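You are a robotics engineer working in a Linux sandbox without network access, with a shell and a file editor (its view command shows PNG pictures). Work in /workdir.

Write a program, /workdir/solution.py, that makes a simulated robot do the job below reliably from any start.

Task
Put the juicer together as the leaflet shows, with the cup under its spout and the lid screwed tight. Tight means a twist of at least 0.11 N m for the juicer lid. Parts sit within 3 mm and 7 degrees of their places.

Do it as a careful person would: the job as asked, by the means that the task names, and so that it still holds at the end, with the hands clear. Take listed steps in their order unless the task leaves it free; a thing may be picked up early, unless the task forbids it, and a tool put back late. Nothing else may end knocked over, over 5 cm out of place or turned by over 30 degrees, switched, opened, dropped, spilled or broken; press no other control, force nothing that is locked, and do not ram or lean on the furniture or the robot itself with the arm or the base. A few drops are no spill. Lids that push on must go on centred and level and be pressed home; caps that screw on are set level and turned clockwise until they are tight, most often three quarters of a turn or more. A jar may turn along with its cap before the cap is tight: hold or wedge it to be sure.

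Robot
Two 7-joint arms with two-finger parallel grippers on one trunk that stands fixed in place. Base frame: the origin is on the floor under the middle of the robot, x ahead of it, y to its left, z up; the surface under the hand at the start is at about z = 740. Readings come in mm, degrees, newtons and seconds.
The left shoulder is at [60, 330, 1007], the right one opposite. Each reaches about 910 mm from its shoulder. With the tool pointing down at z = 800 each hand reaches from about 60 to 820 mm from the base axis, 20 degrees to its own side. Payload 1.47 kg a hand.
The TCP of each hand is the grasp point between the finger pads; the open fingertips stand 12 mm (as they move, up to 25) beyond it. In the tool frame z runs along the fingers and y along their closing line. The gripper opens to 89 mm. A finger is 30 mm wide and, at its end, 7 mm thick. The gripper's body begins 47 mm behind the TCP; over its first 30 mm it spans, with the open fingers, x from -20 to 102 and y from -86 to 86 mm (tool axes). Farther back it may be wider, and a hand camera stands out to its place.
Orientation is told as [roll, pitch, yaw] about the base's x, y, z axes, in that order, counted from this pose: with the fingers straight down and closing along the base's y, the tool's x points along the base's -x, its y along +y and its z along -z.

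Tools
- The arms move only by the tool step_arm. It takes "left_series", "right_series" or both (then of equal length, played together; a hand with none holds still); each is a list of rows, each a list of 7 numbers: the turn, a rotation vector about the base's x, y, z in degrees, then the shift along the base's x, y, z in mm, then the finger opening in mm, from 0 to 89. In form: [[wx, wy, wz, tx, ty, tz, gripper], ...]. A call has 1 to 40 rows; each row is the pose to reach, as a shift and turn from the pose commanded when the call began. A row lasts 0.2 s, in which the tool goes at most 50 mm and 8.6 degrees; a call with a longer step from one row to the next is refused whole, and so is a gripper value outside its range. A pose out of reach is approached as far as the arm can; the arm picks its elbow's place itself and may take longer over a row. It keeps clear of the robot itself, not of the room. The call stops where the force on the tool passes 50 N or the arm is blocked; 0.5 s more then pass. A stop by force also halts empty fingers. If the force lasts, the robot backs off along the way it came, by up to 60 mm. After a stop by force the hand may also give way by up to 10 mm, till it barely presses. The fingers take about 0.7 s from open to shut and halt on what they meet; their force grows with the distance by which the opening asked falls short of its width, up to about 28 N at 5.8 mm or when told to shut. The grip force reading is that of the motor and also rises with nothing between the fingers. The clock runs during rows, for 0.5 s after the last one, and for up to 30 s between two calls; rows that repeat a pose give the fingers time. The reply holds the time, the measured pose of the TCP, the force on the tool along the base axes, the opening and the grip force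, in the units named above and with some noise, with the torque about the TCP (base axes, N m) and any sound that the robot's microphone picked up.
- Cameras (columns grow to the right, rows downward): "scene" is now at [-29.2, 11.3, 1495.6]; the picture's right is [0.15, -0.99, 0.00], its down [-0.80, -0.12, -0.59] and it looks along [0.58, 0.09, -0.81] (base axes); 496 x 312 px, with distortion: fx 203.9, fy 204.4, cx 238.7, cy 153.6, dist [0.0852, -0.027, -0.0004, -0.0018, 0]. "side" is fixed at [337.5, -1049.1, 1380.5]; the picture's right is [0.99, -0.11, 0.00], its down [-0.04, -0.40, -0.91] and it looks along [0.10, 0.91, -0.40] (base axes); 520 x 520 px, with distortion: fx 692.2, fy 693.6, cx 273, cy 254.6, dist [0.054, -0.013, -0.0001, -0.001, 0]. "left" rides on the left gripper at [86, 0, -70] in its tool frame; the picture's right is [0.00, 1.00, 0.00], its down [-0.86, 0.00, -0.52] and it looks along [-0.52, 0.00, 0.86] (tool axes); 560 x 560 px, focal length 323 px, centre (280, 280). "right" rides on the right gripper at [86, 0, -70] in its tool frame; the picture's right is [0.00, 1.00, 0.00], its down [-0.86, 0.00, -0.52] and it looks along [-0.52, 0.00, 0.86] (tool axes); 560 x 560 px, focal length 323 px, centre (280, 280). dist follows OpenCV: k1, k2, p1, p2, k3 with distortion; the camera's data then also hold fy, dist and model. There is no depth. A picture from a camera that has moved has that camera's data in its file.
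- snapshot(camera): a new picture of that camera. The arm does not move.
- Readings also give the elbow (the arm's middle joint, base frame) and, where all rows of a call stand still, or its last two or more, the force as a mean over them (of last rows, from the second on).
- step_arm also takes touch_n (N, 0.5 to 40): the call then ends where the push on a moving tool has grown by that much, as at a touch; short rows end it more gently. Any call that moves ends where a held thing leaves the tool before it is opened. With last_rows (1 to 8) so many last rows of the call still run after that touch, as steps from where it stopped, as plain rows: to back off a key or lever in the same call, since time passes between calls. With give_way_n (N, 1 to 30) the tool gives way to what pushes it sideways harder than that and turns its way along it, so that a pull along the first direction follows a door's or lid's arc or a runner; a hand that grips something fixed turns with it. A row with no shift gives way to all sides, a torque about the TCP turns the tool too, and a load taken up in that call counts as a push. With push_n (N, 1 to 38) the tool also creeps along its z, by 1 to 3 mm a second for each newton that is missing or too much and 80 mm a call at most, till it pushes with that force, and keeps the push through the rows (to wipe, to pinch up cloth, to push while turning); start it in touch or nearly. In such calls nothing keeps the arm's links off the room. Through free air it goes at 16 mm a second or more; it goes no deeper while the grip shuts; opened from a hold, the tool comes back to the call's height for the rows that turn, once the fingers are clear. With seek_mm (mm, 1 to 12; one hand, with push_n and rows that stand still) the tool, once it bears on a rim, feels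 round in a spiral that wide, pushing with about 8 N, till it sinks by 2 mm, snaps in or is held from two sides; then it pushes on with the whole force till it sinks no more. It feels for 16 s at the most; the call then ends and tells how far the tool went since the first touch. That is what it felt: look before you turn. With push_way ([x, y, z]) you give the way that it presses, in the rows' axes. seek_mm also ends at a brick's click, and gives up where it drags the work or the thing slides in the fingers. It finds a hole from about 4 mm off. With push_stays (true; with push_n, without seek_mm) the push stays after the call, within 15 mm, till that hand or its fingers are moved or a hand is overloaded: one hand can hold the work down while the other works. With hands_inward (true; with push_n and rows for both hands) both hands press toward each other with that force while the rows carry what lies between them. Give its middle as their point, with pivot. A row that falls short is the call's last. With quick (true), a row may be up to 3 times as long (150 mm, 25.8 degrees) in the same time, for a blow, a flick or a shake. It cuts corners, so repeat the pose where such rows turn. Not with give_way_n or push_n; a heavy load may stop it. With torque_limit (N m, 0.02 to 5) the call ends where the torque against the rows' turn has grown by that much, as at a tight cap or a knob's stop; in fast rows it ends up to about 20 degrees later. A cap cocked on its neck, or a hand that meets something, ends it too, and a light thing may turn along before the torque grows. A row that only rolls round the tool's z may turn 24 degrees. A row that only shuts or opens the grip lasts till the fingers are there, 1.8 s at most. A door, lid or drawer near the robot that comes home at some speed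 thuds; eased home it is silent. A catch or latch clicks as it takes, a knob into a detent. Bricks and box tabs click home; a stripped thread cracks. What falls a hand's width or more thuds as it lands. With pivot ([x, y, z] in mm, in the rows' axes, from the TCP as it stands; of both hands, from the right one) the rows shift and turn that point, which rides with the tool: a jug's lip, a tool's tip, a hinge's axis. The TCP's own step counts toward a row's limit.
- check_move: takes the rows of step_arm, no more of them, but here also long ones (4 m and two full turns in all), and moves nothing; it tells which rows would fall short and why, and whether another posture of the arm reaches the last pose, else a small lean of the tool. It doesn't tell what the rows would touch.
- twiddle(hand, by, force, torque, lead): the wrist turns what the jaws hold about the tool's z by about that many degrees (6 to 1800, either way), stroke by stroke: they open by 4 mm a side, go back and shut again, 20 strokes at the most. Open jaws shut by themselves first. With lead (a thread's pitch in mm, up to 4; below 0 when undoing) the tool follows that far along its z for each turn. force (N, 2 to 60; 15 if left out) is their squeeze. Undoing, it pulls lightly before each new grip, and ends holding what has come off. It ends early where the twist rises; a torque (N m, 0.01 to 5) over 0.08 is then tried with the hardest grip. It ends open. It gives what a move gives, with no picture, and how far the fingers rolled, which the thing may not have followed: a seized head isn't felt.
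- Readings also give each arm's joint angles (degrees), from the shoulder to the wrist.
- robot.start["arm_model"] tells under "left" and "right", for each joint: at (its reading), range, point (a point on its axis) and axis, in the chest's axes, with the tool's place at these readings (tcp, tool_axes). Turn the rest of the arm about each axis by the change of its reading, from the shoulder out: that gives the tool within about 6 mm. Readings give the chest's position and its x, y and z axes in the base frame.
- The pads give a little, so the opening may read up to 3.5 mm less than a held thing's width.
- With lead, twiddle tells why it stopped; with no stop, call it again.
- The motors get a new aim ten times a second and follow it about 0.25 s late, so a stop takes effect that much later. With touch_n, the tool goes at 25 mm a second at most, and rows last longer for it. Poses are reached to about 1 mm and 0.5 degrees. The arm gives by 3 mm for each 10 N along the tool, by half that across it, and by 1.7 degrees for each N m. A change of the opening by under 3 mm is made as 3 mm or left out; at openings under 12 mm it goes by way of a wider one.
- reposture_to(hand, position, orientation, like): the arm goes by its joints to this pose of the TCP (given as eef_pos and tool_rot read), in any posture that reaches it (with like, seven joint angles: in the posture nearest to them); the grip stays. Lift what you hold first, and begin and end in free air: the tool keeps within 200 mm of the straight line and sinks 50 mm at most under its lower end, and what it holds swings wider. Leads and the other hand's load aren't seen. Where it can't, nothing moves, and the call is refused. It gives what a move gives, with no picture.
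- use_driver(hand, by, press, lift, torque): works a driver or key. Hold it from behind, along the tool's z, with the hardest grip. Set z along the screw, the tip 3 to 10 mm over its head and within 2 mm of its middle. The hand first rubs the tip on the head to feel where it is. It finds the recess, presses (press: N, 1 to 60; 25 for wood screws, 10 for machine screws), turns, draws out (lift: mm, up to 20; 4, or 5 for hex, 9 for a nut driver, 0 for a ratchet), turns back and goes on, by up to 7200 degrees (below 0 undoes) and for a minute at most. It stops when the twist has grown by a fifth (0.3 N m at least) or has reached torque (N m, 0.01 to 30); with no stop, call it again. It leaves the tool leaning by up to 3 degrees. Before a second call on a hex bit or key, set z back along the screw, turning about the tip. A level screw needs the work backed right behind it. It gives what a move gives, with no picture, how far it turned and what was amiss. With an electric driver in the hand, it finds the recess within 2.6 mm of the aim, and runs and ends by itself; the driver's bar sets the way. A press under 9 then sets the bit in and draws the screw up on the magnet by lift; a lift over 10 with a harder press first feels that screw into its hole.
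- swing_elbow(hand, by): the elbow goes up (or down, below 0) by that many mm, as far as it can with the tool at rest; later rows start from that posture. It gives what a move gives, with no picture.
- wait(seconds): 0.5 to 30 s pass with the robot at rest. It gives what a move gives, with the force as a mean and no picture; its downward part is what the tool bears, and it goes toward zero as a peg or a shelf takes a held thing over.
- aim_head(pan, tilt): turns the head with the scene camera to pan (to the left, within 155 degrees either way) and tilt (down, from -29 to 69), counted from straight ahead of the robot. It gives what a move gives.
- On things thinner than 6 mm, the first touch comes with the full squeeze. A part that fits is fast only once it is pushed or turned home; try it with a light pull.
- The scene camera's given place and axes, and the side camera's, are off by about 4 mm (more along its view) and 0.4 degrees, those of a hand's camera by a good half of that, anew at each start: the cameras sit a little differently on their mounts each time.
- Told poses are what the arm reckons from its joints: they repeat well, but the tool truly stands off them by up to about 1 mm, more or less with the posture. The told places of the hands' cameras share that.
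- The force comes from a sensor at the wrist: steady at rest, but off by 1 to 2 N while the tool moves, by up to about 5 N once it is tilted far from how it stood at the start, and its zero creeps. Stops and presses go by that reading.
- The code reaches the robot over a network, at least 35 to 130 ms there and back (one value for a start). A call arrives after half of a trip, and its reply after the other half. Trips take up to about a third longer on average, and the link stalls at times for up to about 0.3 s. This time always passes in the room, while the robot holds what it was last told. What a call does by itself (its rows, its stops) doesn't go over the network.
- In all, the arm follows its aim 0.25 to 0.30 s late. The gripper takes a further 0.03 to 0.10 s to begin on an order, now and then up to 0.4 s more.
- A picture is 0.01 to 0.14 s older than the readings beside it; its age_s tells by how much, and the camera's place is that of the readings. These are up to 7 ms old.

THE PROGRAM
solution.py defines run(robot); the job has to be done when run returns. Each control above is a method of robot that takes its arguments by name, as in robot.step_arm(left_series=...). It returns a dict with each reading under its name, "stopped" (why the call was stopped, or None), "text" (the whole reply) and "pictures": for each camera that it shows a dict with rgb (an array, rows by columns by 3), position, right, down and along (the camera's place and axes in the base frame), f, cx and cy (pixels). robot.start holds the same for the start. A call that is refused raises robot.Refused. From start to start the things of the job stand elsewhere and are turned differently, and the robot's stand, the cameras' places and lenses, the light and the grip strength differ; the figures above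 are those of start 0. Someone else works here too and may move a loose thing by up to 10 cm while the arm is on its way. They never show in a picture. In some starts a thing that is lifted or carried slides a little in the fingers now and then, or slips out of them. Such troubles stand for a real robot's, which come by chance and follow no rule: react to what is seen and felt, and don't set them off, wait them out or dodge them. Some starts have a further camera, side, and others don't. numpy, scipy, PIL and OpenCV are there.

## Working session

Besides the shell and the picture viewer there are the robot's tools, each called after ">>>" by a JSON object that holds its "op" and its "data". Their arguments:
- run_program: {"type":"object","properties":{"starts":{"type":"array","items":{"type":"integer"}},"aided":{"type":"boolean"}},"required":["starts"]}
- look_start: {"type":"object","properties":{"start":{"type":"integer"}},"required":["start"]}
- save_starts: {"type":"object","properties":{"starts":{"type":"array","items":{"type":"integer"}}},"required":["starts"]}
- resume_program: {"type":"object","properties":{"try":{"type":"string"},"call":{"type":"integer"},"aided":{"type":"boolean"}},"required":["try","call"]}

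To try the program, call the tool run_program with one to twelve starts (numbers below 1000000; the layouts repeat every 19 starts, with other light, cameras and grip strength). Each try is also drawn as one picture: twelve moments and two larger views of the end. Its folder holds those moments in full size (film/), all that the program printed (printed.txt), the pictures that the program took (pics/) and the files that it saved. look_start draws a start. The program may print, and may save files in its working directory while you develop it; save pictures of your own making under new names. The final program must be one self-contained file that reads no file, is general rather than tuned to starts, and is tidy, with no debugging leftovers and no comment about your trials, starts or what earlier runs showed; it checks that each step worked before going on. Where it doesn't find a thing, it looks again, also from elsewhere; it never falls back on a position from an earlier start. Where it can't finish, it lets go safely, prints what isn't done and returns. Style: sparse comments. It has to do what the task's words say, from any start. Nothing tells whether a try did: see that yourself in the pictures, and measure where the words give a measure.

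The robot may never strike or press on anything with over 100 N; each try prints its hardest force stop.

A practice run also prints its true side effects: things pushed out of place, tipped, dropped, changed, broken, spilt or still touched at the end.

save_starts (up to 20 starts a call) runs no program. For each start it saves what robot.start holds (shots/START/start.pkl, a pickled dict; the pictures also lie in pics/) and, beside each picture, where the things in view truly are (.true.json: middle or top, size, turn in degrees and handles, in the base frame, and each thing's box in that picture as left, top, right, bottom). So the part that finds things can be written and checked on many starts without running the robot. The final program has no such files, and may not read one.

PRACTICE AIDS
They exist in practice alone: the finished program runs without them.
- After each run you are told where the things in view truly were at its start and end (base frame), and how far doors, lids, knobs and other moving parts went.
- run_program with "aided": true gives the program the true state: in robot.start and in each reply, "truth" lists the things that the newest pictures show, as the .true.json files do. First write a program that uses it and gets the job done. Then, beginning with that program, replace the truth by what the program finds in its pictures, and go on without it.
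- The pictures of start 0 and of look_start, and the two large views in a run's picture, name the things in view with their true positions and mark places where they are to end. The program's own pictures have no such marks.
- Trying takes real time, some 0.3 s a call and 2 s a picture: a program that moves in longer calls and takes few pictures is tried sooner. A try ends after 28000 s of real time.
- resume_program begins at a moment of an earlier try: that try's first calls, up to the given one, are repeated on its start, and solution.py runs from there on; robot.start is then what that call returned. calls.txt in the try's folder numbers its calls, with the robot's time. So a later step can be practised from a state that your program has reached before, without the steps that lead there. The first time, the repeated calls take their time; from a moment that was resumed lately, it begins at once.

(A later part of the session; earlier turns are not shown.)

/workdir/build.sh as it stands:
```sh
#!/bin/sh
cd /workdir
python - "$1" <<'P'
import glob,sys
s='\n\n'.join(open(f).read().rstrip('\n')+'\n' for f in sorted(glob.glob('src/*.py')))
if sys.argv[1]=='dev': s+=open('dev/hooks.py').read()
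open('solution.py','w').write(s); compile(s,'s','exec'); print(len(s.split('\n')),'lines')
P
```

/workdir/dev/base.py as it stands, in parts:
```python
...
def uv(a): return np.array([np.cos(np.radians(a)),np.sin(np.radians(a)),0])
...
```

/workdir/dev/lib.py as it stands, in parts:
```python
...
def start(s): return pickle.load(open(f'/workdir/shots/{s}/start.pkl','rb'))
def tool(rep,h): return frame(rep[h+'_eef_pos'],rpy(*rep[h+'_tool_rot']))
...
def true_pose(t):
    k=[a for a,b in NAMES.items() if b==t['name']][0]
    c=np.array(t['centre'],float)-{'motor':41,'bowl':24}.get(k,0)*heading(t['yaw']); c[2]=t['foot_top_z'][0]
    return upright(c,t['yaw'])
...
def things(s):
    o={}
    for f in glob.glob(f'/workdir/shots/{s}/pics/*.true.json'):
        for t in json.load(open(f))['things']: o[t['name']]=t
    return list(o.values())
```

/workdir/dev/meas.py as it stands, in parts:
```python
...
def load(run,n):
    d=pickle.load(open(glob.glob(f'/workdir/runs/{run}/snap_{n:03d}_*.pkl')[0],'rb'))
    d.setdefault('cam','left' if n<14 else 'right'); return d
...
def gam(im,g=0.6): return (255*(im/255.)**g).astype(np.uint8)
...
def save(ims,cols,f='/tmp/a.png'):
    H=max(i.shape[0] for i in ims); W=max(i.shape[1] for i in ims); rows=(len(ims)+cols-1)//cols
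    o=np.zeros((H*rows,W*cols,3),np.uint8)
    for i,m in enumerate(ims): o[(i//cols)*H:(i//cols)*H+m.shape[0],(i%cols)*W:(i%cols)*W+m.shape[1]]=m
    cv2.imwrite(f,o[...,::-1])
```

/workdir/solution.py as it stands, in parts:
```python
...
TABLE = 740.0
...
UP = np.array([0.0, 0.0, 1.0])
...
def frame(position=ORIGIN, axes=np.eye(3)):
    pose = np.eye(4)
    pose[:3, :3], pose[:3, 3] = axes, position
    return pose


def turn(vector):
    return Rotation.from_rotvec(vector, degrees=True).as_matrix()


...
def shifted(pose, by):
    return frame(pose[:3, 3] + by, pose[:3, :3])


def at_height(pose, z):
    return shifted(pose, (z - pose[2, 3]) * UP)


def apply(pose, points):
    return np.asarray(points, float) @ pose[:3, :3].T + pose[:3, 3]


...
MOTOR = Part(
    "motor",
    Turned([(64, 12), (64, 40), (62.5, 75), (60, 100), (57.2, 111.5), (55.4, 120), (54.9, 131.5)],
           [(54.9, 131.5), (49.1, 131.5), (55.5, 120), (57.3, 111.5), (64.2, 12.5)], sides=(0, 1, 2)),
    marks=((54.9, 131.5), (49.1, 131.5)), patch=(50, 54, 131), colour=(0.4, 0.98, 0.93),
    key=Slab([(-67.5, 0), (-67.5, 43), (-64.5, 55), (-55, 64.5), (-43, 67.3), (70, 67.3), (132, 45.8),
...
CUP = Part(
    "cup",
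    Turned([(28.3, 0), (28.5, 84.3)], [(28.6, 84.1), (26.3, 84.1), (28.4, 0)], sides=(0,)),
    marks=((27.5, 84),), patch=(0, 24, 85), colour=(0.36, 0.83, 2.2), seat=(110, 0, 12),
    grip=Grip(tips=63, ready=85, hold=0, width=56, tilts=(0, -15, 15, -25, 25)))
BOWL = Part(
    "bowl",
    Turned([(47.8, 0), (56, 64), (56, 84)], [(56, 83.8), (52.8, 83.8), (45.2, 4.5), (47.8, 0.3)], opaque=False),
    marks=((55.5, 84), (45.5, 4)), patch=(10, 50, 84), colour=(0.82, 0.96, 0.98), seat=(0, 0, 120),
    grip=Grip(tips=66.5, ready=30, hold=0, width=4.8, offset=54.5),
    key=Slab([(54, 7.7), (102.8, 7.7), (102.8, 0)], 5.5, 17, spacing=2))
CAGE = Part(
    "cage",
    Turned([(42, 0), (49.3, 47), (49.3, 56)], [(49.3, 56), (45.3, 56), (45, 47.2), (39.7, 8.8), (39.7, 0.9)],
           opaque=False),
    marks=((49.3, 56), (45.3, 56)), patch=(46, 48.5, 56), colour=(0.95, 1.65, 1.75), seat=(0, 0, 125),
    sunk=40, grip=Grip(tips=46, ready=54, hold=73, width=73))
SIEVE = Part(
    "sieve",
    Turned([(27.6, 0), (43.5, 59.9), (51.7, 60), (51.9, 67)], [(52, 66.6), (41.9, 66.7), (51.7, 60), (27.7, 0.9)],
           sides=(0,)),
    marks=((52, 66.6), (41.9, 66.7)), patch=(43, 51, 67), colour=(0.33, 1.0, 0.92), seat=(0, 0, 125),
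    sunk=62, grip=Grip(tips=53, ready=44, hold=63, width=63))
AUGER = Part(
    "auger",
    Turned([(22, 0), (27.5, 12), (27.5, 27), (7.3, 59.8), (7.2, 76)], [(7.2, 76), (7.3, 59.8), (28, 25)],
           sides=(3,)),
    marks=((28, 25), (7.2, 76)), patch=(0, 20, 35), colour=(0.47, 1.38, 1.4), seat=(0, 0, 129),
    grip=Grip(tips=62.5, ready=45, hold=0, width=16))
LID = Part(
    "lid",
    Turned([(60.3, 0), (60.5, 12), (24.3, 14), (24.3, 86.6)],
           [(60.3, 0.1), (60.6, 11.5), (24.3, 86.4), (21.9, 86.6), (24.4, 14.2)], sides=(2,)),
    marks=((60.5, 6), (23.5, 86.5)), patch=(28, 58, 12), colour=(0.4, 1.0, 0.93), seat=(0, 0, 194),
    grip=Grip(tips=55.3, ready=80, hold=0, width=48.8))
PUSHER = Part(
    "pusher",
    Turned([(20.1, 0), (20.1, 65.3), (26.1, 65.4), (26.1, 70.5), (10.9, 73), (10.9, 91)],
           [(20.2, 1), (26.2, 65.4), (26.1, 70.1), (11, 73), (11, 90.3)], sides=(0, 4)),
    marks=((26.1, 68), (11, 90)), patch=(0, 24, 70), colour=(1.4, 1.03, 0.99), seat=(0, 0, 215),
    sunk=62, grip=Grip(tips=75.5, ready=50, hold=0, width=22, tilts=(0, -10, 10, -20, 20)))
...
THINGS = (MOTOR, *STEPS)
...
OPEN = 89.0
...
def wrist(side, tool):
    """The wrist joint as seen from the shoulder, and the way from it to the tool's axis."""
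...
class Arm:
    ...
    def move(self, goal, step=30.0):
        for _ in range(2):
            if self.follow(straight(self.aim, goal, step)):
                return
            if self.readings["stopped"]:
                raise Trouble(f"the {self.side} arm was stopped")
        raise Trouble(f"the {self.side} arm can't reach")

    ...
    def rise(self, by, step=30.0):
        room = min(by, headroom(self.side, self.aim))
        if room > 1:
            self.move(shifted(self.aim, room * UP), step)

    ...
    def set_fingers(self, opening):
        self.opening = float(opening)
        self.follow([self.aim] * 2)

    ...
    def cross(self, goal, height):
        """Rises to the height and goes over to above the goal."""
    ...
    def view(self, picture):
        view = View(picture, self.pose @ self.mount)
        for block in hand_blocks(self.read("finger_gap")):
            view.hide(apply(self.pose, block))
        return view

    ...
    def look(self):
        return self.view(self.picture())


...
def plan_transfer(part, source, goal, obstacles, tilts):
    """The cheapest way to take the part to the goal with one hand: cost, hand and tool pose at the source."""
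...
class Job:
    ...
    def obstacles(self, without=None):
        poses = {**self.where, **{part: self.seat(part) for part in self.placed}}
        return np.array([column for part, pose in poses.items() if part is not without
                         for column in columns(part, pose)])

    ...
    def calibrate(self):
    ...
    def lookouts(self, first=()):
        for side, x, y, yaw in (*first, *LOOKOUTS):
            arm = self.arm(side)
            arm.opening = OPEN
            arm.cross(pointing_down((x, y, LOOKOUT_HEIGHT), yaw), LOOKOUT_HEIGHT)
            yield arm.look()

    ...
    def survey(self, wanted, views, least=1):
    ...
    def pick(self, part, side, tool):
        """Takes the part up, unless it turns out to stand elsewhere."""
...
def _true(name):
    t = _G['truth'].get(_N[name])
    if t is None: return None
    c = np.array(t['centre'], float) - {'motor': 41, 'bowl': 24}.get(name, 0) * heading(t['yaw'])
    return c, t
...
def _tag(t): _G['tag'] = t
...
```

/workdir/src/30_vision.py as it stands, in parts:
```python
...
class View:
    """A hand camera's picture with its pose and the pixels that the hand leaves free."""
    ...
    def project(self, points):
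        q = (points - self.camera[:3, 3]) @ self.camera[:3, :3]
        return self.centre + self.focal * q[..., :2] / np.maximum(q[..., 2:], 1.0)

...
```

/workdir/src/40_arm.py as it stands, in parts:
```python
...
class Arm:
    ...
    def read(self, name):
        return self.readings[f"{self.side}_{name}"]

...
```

View /tmp/a.png

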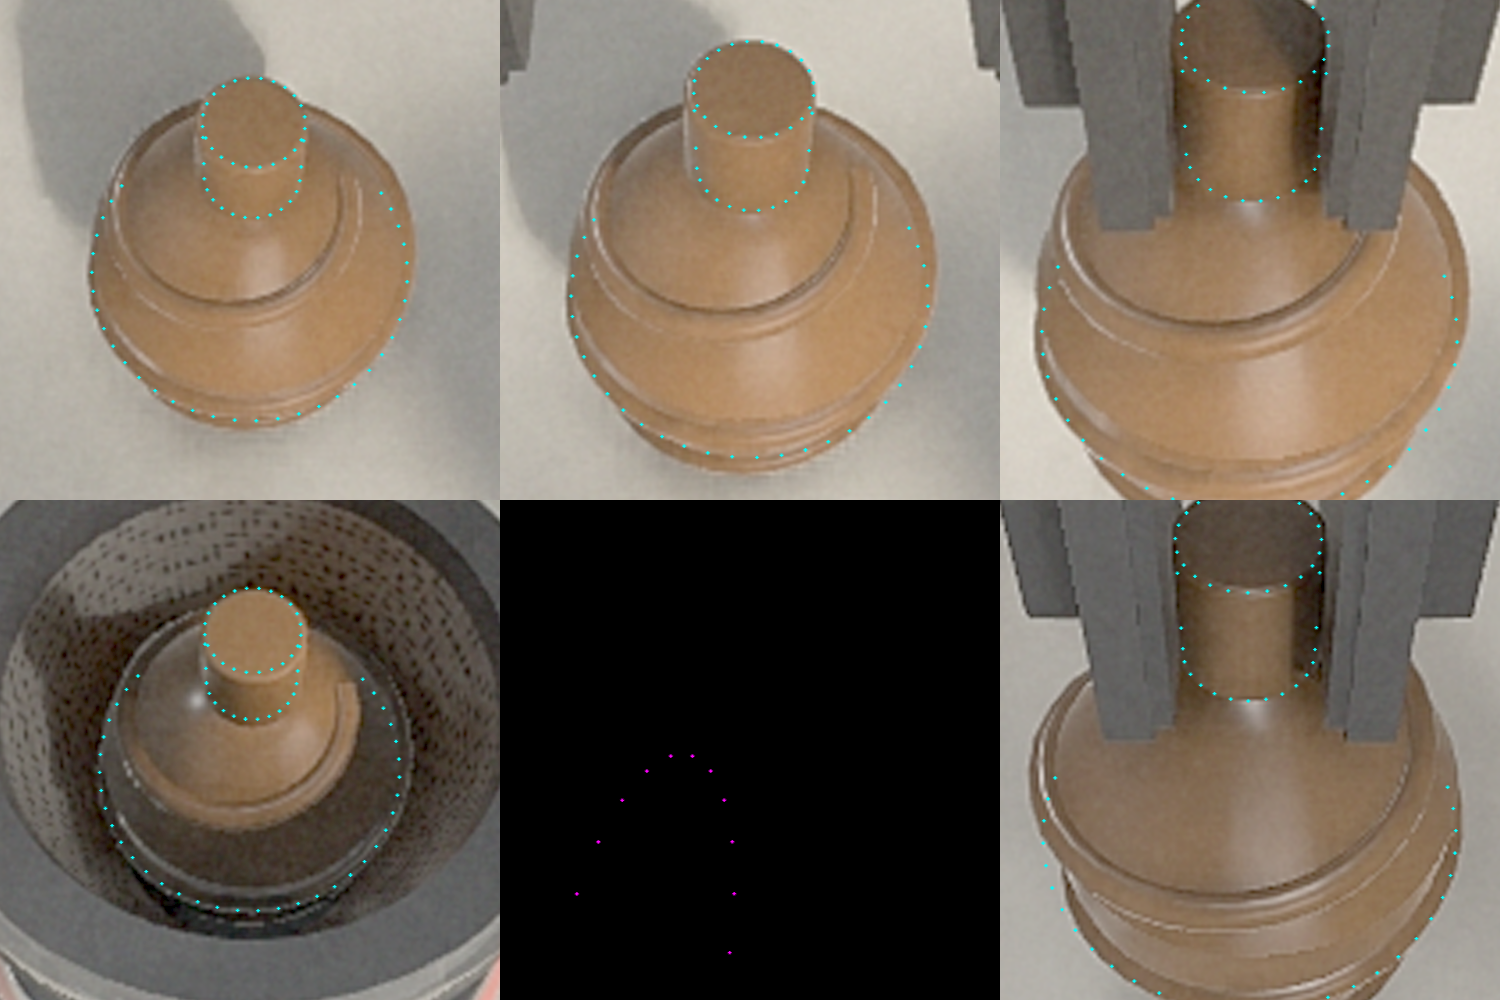

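```bash
cd /workdir && cat > /tmp/e6.py <<'E'

def run(robot):
    np.set_printoptions(suppress=True, precision=1)
    job = Job(robot)
    job.calibrate()
    at_start = [arm.view(job.start["pictures"][side]) for side, arm in job.arms.items()]
    job.survey(THINGS, chain(at_start, job.lookouts()), least=5)
    rng = np.random.default_rng(int(job.where[MOTOR][0,3]))
    for part in (PUSHER, AUGER, CUP, LID, BOWL, SIEVE, CAGE):
        try:
            for _ in range(3):
                src = job.where[part]
                plan = plan_transfer(part, src, src, job.obstacles(part), part.grip.tilts)
                if job.pick(part, *plan[1:]): break
            arm = job.working
            arm.rise(60)
            ang = {LID: 85, BOWL: 70, CAGE: 75, SIEVE: 60}.get(part, 55)
            out = wrist(arm.side, arm.aim)[1]*[1,1,0]; out/=np.linalg.norm(out)
            axis = np.cross(out, UP)
            goal = frame(arm.aim[:3,3], turn(ang*axis) @ arm.aim[:3,:3])
            low = apply(goal @ arm.in_hand, part.body.cloud)[:,2].min()
            goal = shifted(goal, max(TABLE+rng.uniform(10,40)-low, 850-goal[2,3])*UP)
            arm.move(shifted(goal, 40*UP)); arm.move(goal)
            arm.load=None; arm.set_fingers(part.grip.ready if part.grip.inside else OPEN if part is not BOWL else 50)
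            arm.move(shifted(arm.aim, -50*arm.aim[:3,2]+40*UP))
            arm.opening=OPEN
            arm.move(frame(at_height(arm.aim, 980)[:3,3], turn(-ang*axis) @ arm.aim[:3,:3]))
            _tag('lying_'+part.name)
            arm.look()
            arm.move(shifted(arm.aim, -100*out)); arm.look()
            print(part.name, _true(part.name)[1])
        except Trouble as t:
            print(part.name, t); job.working.load=None; job.working.set_fingers(OPEN); job.working.rise(100)
    _tag('lookout')
    for n, v in zip(range(6), job.lookouts()): pass
E
cat > dev/exph.sh <<'E'
#!/bin/sh
cd /workdir && ./build.sh dev >/dev/null && cat "$1" >> solution.py
E
chmod +x dev/exph.sh; dev/exph.sh /tmp/e6.py
```

```text
(no output)
```

>>> {"op": "run_program", "data": {"starts": [3,7], "aided": true}}

```text
start 3: the program crashed; ended at 71 s after 39 calls; force stops 0; side effects: none; picture: runs/021_start3/film.png
truly, at the start (base frame, mm): juicer motor middle [534.0, 56.0, 816.0], turned 2.0 degrees; juice cup middle [596.0, -308.0, 782.0], turned 89.0 degrees; juicer bowl middle [544.0, 294.0, 782.0], turned -62.0 degrees; wiper cage middle [326.0, 134.0, 768.0], turned -143.0 degrees; juicer sieve middle [658.0, -157.0, 774.0], turned -72.0 degrees; juicer auger middle [396.0, 384.0, 778.0], turned -170.0 degrees; food pusher middle [443.0, -322.0, 786.0], turned -90.0 degrees; juicer lid middle [425.0, -117.0, 783.0], turned -77.0 degrees
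truly, at the end (base frame, mm): juicer motor middle [534.0, 56.0, 816.0], turned 2.0 degrees; juice cup middle [596.0, -308.0, 782.0], turned 89.0 degrees; juicer bowl middle [544.0, 294.0, 782.0], turned -62.0 degrees; wiper cage middle [326.0, 134.0, 768.0], turned -143.0 degrees; juicer sieve middle [658.0, -157.0, 774.0], turned -72.0 degrees; juicer auger middle [396.0, 384.0, 778.0], turned -170.0 degrees; food pusher middle [451.0, -336.0, 764.0], turned -80.0 degrees; juicer lid middle [425.0, -117.0, 783.0], turned -77.0 degrees; carrying handle middle [345.0, 635.0, 830.0], turned -90.0 degrees; lolly stick middle [395.0, 635.0, 809.0], turned -90.0 degrees; lolly stick middle [455.0, 635.0, 809.0], turned -90.0 degrees; lolly stick middle [515.0, 635.0, 809.0], turned -90.0 degrees; lolly stick middle [575.0, 635.0, 809.0], turned -90.0 degrees; stick holder middle [470.0, 635.0, 780.0], turned -90.0 degrees
pusher the right arm can't reach
Traceback (most recent call last):
  File "solution.py", line 1254, in run
    arm.move(frame(at_height(arm.aim, 980)[:3,3], turn(-ang*axis) @ arm.aim[:3,:3]))
    ~~~~~~~~^^^^^^^^^^^^^^^^^^^^^^^^^^^^^^^^^^^^^^^^^^^^^^^^^^^^^^^^^^^^^^^^^^^^^^^^
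  File "solution.py", line 624, in move
    raise Trouble(f"the {self.side} arm can't reach")
<run_path>.Trouble: the right arm can't reach

During handling of the above exception, another exception occurred:

Traceback (most recent call last):
  File "solution.py", line 1260, in run
    print(part.name, t); job.working.load=None; job.working.set_fingers(OPEN); job.working.rise(100)
                                                                               ~~~~~~~~~~~~~~~~^^^^^
  File "solution.py", line 633, in rise
    self.move(shifted(self.aim, room * UP), step)
    ~~~~~~~~~^^^^^^^^^^^^^^^^^^^^^^^^^^^^^^^^^^^^
  File "solution.py", line 624, in move
    raise Trouble(f"the {self.side} arm can't reach")
<run_path>.Trouble: the right arm can't reach

start 7: the program ran to its end; ended at 309 s after 205 calls; force stops 0; side effects: jc cage is still touched; picture: runs/021_start7/film.png
truly, at the start (base frame, mm): juicer motor middle [459.0, 24.0, 816.0], turned 177.0 degrees; juice cup middle [674.0, -296.0, 782.0], turned 179.0 degrees; juicer bowl middle [441.0, 237.0, 782.0], turned -108.0 degrees; wiper cage middle [415.0, 478.0, 768.0], turned -152.0 degrees; juicer sieve middle [509.0, -184.0, 774.0], turned -136.0 degrees; juicer auger middle [233.0, 90.0, 778.0], turned -80.0 degrees; food pusher middle [360.0, -130.0, 786.0], turned -141.0 degrees; juicer lid middle [312.0, -255.0, 783.0], turned -174.0 degrees
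truly, at the end (base frame, mm): juicer motor middle [459.0, 24.0, 816.0], turned 177.0 degrees; juice cup middle [800.0, -247.0, 770.0], turned 177.0 degrees; juicer bowl middle [503.0, 238.0, 782.0], turned -99.0 degrees; wiper cage middle [323.0, 475.0, 1101.0], turned -103.0 degrees; juicer sieve middle [459.0, -240.0, 778.0], turned 89.0 degrees; juicer auger middle [244.0, 181.0, 764.0], turned 57.0 degrees; food pusher middle [360.0, -140.0, 764.0], turned -138.0 degrees; juicer lid middle [361.0, -306.0, 783.0], turned -122.0 degrees; carrying handle middle [295.0, 635.0, 830.0], turned -90.0 degrees; lolly stick middle [345.0, 635.0, 809.0], turned -90.0 degrees; lolly stick middle [405.0, 635.0, 809.0], turned -90.0 degrees; lolly stick middle [465.0, 635.0, 809.0], turned -90.0 degrees; lolly stick middle [525.0, 635.0, 809.0], turned -90.0 degrees; stick holder middle [420.0, 635.0, 780.0], turned -90.0 degrees
pusher {'name': 'food pusher', 'centre': [360.0, -140.0, 764.0], 'size': [52.0, 52.0, 92.0], 'yaw': -138.0, 'tilt': 85, 'foot_top_z': [730.0, 798.0]}
auger the left arm can't reach
cup {'name': 'juice cup', 'centre': [800.0, -247.0, 770.0], 'size': [57.0, 57.0, 85.0], 'yaw': 177.0, 'tilt': 88, 'foot_top_z': [737.0, 803.0]}
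lid {'name': 'juicer lid', 'centre': [361.0, -306.0, 783.0], 'size': [122.0, 122.0, 87.0], 'yaw': -122.0, 'tilt': 0, 'foot_top_z': [740.0, 827.0]}
bowl {'name': 'juicer bowl', 'centre': [503.0, 238.0, 782.0], 'size': [160.0, 112.0, 84.0], 'yaw': -99.0, 'tilt': 0, 'foot_top_z': [740.0, 824.0]}
sieve {'name': 'juicer sieve', 'centre': [459.0, -240.0, 778.0], 'size': [104.0, 104.0, 68.0], 'yaw': 89.0, 'tilt': 69, 'foot_top_z': [699.0, 858.0]}
cage the left arm can't reach
```

```bash
cd /workdir && grep -v "survey\|locate\|hold " runs/021_start3/log.txt | cut -c1-420 | tail -8; echo; grep -v "survey\|locate\|hold " runs/021_start7/log.txt | cut -c1-330 | tail -22; python - <<'E'
exec(open('dev/lib.py').read())
print(start(3)['arm_model']['right'])
ims=[]
for f in sorted(glob.glob('runs/021_start7/snap*lying*'))+sorted(glob.glob('runs/021_start7/snap*lookout*')):
    d=pickle.load(open(f,'rb')); ims.append(meas.gam(np.asarray(d['pic']['rgb']),.65)[::-1,::-1]); print(f)
meas.save([cv2.resize(i,(420,420),interpolation=cv2.INTER_AREA) for i in ims[:16]],4)
E
```

```text
[2 10s]     reposture_to r [ 319.8 -479.8 1119.6] F [0.0, 0.1, -0.1] j [ -30.  -33.   -0.  122.   -0.   91. -110.] []
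[15 40s]     reposture_to r [ 480.2 -360.1 1129.7] F [-0.1, 0.3, -0.1] j [ -5. -10.   1. 101.   0.  89.  86.] []
[17 41s] PICK pusher right yaw 60 tilt 0 roll 121 room 481
[33 64s]   ** TRUTH MOVED food pusher [488.0, -321.0, 819.0] -89.0 -> [451.0, -336.0, 764.0] -80.0 tilt 85 during step_arm pick_pusher right [ 443.3 -322.   850. ]

[81 132s]   ** TRUTH MOVED juice cup [789.0, -243.0, 770.0] 162.0 -> [800.0, -247.0, 770.0] 177.0 tilt 88 during step_arm pick_cup right [ 633.  -297.5  918.2]
[87 139s] PICK lid left yaw -0 tilt 0 roll -113 room 251
[92 151s]     reposture_to l [ 311.6 -254.7 1068.6] F [0.2, -0.3, 0.0] j [  66.   41.    2.   41.   -1.   98. -113.] []
[107 170s]   ** TRUTH MOVED juicer lid [326.0, -287.0, 847.0] -158.0 -> [361.0, -306.0, 783.0] -122.0 tilt 0 during step_arm pick_lid left [ 313.  -254.8  849.8]
[114 178s] PICK bowl left yaw 52 tilt 0 roll -115 room 452
[130 199s]   ** TRUTH MOVED juicer bowl [518.0, 218.0, 817.0] -105.0 -> [503.0, 238.0, 782.0] -99.0 tilt 0 during step_arm pick_bowl left [491.5 225.9 881.8]
[137 208s] PICK sieve left yaw 30 tilt 0 roll -101 room 150
[153 230s]   ** TRUTH MOVED juicer sieve [531.0, -208.0, 830.0] -138.0 -> [523.0, -195.0, 778.0] -169.0 tilt 69 during step_arm pick_sieve left [ 509.7 -183.7  850.6]
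[154 232s]   ** TRUTH MOVED juicer sieve [523.0, -195.0, 778.0] -169.0 -> [477.0, -203.0, 779.0] 167.0 tilt 69 during step_arm pick_sieve left [ 480.3 -150.4  915.5]
[155 234s]   ** TRUTH MOVED juicer sieve [477.0, -203.0, 779.0] 167.0 -> [459.0, -240.0, 778.0] 89.0 tilt 69 during step_arm pick_sieve left [ 481.1 -150.7  980.6]
[160 238s] PICK cage left yaw -90 tilt 0 roll 67 room 518
[163 247s]     reposture_to l [414.4 478.1 980.1] F [0.4, -0.3, 0.5] j [-22. -17.  -0. 132.  -0.  65.  68.] []
[179 266s]   ** TRUTH MOVED wiper cage [446.0, 490.0, 877.0] -143.0 -> [442.0, 485.0, 876.0] -147.0 tilt 68 during step_arm pick_cage left [416.6 478.3 887.6]
[180 268s]   ** TRUTH MOVED wiper cage [442.0, 485.0, 876.0] -147.0 -> [441.0, 485.0, 975.0] -147.0 tilt 69 during step_arm pick_cage left [416.5 478.1 987.6]
[181 271s]   ** TRUTH MOVED wiper cage [441.0, 485.0, 975.0] -147.0 -> [442.0, 486.0, 1117.0] -147.0 tilt 69 during step_arm lookout left [ 416.9  478.8 1129.3]
[182 274s]   ** TRUTH MOVED wiper cage [442.0, 486.0, 1117.0] -147.0 -> [476.0, 401.0, 1101.0] -153.0 tilt 8 during step_arm lookout left [ 476.   405.  1129.9]
[183 280s]   ** TRUTH MOVED wiper cage [476.0, 401.0, 1101.0] -153.0 -> [477.0, 395.0, 1101.0] -153.0 tilt 8 during reposture_to lookout left [ 479.5  400.1 1129.5]
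[183 280s]     reposture_to l [ 479.5  400.1 1129.5] F [0.6, 0.0, 0.3] j [-14.  -9.   4. 100.   1.  89.  80.] []
[186 283s]   ** TRUTH MOVED wiper cage [478.0, 396.0, 1101.0] -153.0 -> [478.0, 115.0, 1101.0] -153.0 tilt 8 during step_arm lookout left [ 480.   120.4 1129.4]
[187 284s]     reposture_to l [ 480.   120.7 1129.5] F [0.2, 0.1, 0.0] j [  1.  -1.  25.  91.   0.  90. 116.] []
[190 290s]   ** TRUTH MOVED wiper cage [478.0, 116.0, 1101.0] -153.0 -> [323.0, 475.0, 1102.0] -103.0 tilt 8 during step_arm lookout left [ 320.6  479.5 1130.4]
[196 298s]     reposture_to r [ 479.9  -79.8 1129.9] F [0.2, -0.7, -0.4] j [ 24.   4.   7.  86.  -0.  91. 111.] []
{'at': [61.41, -24.85, -22.43, 113.85, -9.21, 89.33, -139.02], 'range': [[-175.0, 175.0], [-116.0, 118.0], [-175.0, 175.0], [-3.0, 181.0], [-175.0, 175.0], [-95.0, 178.0], [-175.0, 175.0]], 'point': [[60.0, -330.0, 0.0], [60.0, -330.0, 0.0], [1.1, -438.1, 265.9], [39.7, -409.0, 286.3], [307.1, -193.2, 358.8], [307.1, -193.2, 358.8], [364.5, -143.4, 261.8]], 'axis': [[0.0, 0.0, 1.0], [-0.878, 0.4786, 0.0], [-0.2011, -0.369, 0.9074], [-0.6459, 0.7464, 0.1604], [0.7549, 0.6558, -0.0115], [-0.6558, 0.7549, 0.0004], [-0.0001, 0.0004, -1.0]], 'slides': [False, False, False, False, False, False, False], 'tcp': [364.4, -143.3, 112.0], 'tool_axes': [[-1.0, 0.0, 0.0001], [0.0, 1.0, 0.0004], [-0.0001, 0.0004, -1.0]]}
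runs/021_start7/snap_007_lying_pusher.pkl
runs/021_start7/snap_008_lying_pusher.pkl
runs/021_start7/snap_015_lying_cup.pkl
runs/021_start7/snap_016_lying_cup.pkl
runs/021_start7/snap_020_lying_lid.pkl
runs/021_start7/snap_021_lying_lid.pkl
runs/021_start7/snap_025_lying_bowl.pkl
runs/021_start7/snap_026_lying_bowl.pkl
runs/021_start7/snap_030_lying_sieve.pkl
runs/021_start7/snap_031_lying_sieve.pkl
runs/021_start7/snap_035_lookout.pkl
runs/021_start7/snap_036_lookout.pkl
runs/021_start7/snap_037_lookout.pkl
runs/021_start7/snap_038_lookout.pkl
runs/021_start7/snap_039_lookout.pkl
runs/021_start7/snap_040_lookout.pkl
```

View /tmp/a.png

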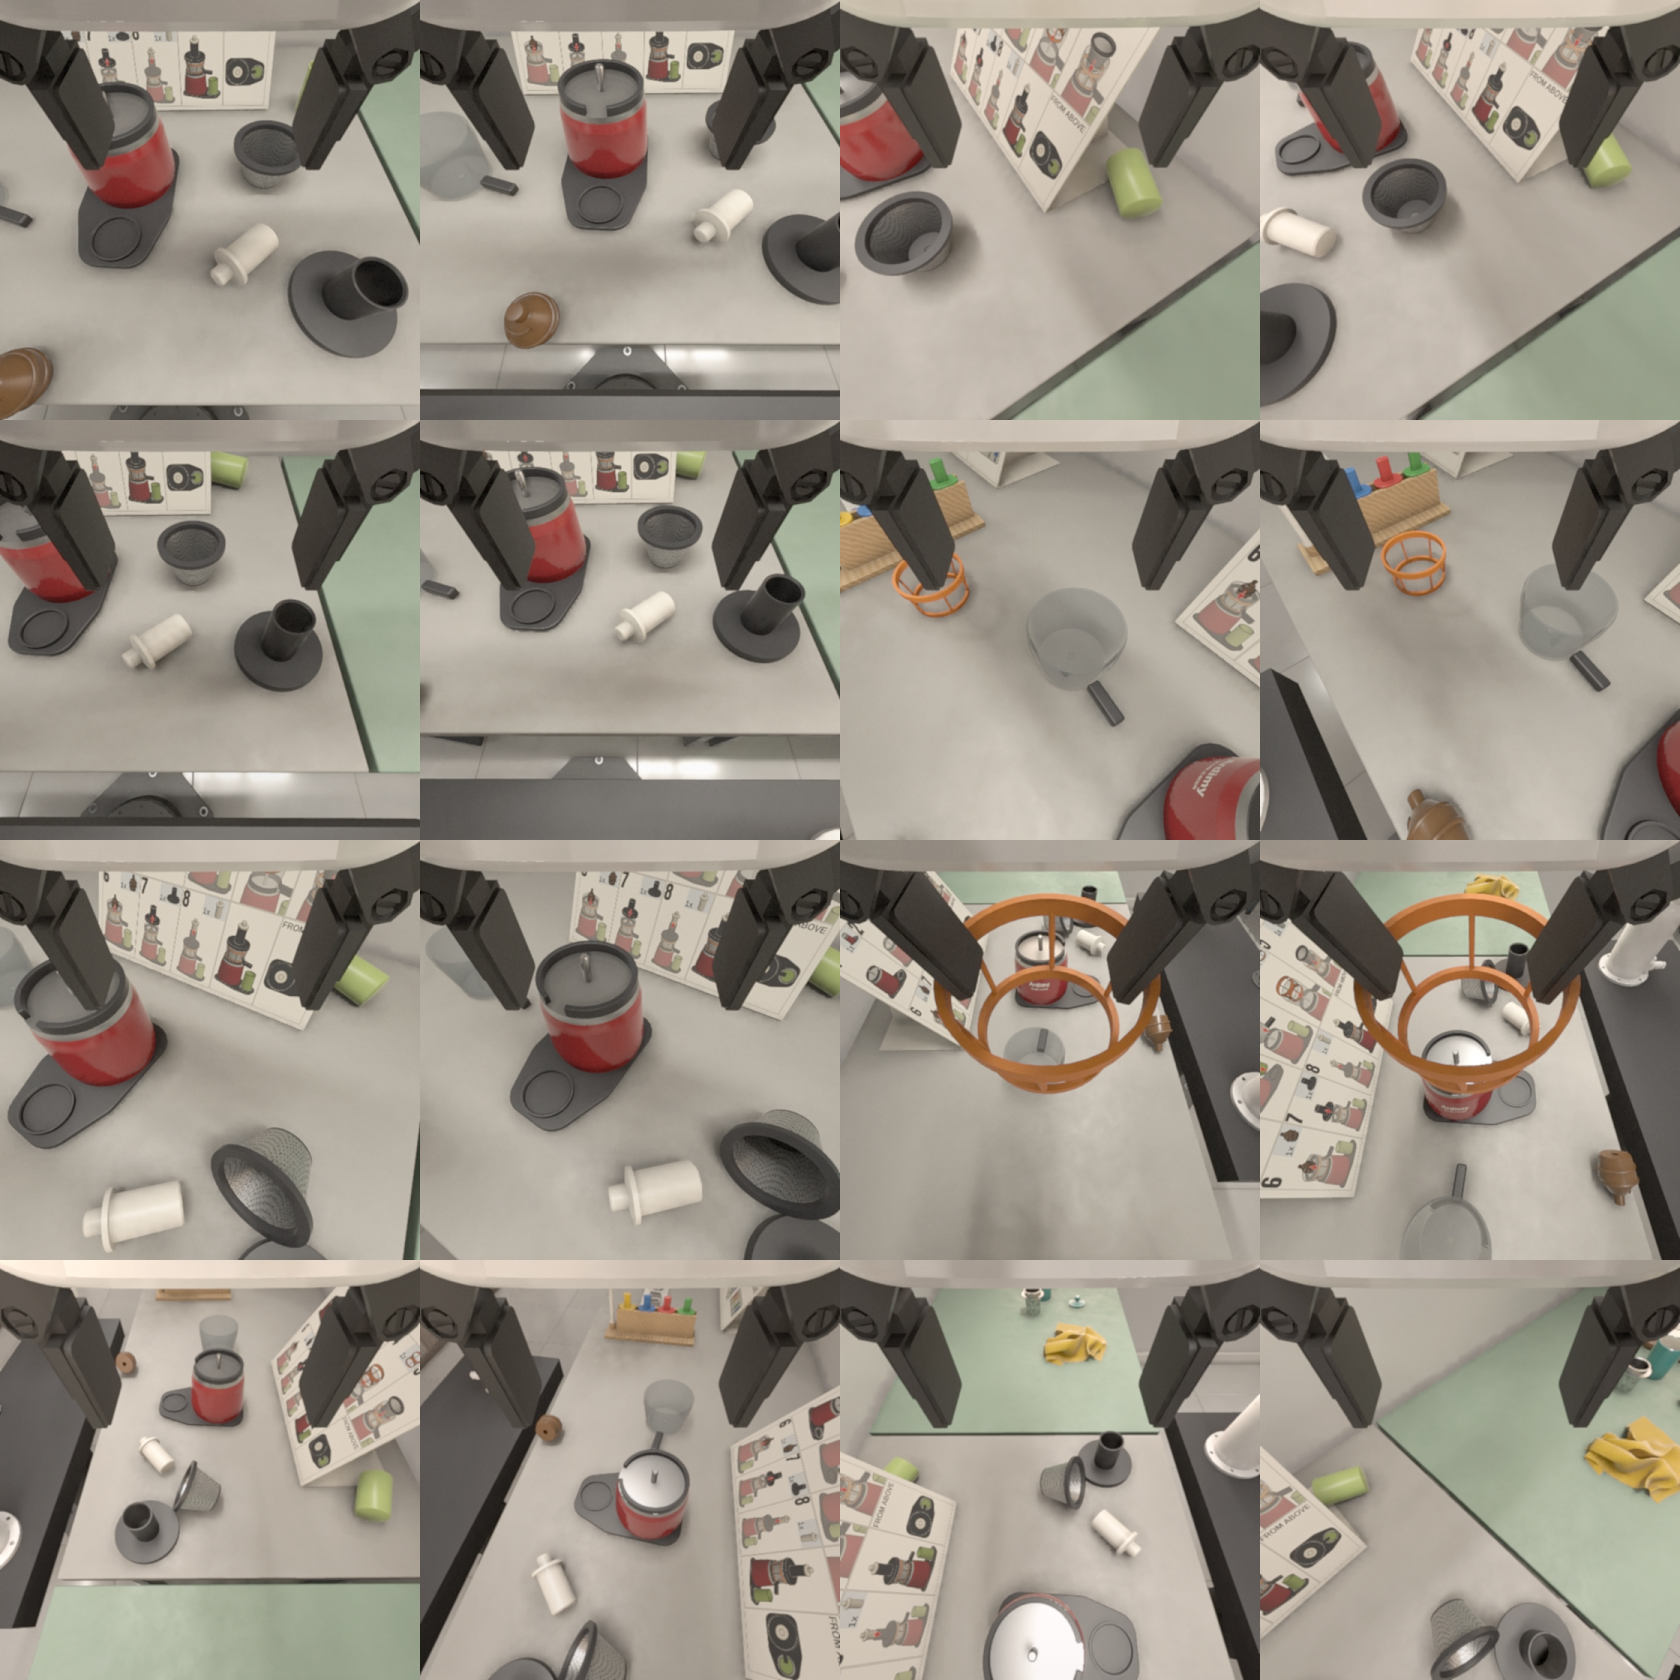

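```bash
cd /workdir && python - <<'E'
exec(open('dev/lib.py').read())
np.set_printoptions(suppress=True,linewidth=200)
for s in range(19):
    T={t['name']:t for t in things(s)}
    m=true_pose(T['juicer motor'])[:3,3]; L=T.get('juicer leaflet')
    print(s, m[:2].round(), L and ((np.array(L['centre'])-m)[:2].round(), L['size'], L['yaw'], L['tilt']), [ (n, t['centre'][:2]) for n,t in T.items() if n in('stick holder',)])
ims=[]
for f in sorted(glob.glob('runs/021_start7/snap*')):
    d=pickle.load(open(f,'rb')); t=d['truth']['juicer auger']
    if t['tilt']<20 : continue
    T=tool(d['rep'],d['cam']); v=View(d['pic'],T@d['mount']); c=np.array(t['centre']); uv=v.project(c)
    if (uv>20).all() and (uv<540).all() and (c-v.camera[:3,3])@v.camera[:3,2]>0:
        dist=(c-v.camera[:3,3])@v.camera[:3,2]; h=55*323/dist; k=400/2/h
        M=np.array([[k,0,200-k*uv[0]],[0,k,200-k*uv[1]]])
        ims.append(meas.gam(cv2.warpAffine(v.rgb.astype(np.uint8),M,(400,400),flags=cv2.INTER_CUBIC),.6)[::-1,::-1]); print(f,t['tilt'],t['centre'],round(dist))
meas.save(ims[:12],4)
E
```

```text
0 [543. 155.] None []
1 [525. 148.] None []
2 [363. 112.] None []
3 [493.  55.] None []
4 [567. -23.] None []
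5 [519.  74.] None []
6 [467.  38.] None []
7 [500.  22.] None []
8 [464.  37.] None []
9 [436. -88.] None []
10 [619. 121.] None []
11 [623. -44.] None []
12 [613. 112.] None []
13 [541. -29.] None []
14 [463.  27.] None []
15 [500. -31.] (array([279.,   8.]), [420.0, 193.0, 265.0], -80.0, 0) []
16 [573. -23.] None []
17 [598. 179.] None []
18 [350.  44.] None []
runs/021_start7/snap_032_pick_cage.pkl 117 [244.0, 181.0, 764.0] 345
runs/021_start7/snap_033_pick_cage.pkl 117 [244.0, 181.0, 764.0] 319
runs/021_start7/snap_034_pick_cage.pkl 117 [244.0, 181.0, 764.0] 327
runs/021_start7/snap_035_lookout.pkl 117 [244.0, 181.0, 764.0] 532
runs/021_start7/snap_036_lookout.pkl 117 [244.0, 181.0, 764.0] 387
runs/021_start7/snap_037_lookout.pkl 117 [244.0, 181.0, 764.0] 698
runs/021_start7/snap_038_lookout.pkl 117 [244.0, 181.0, 764.0] 574
```

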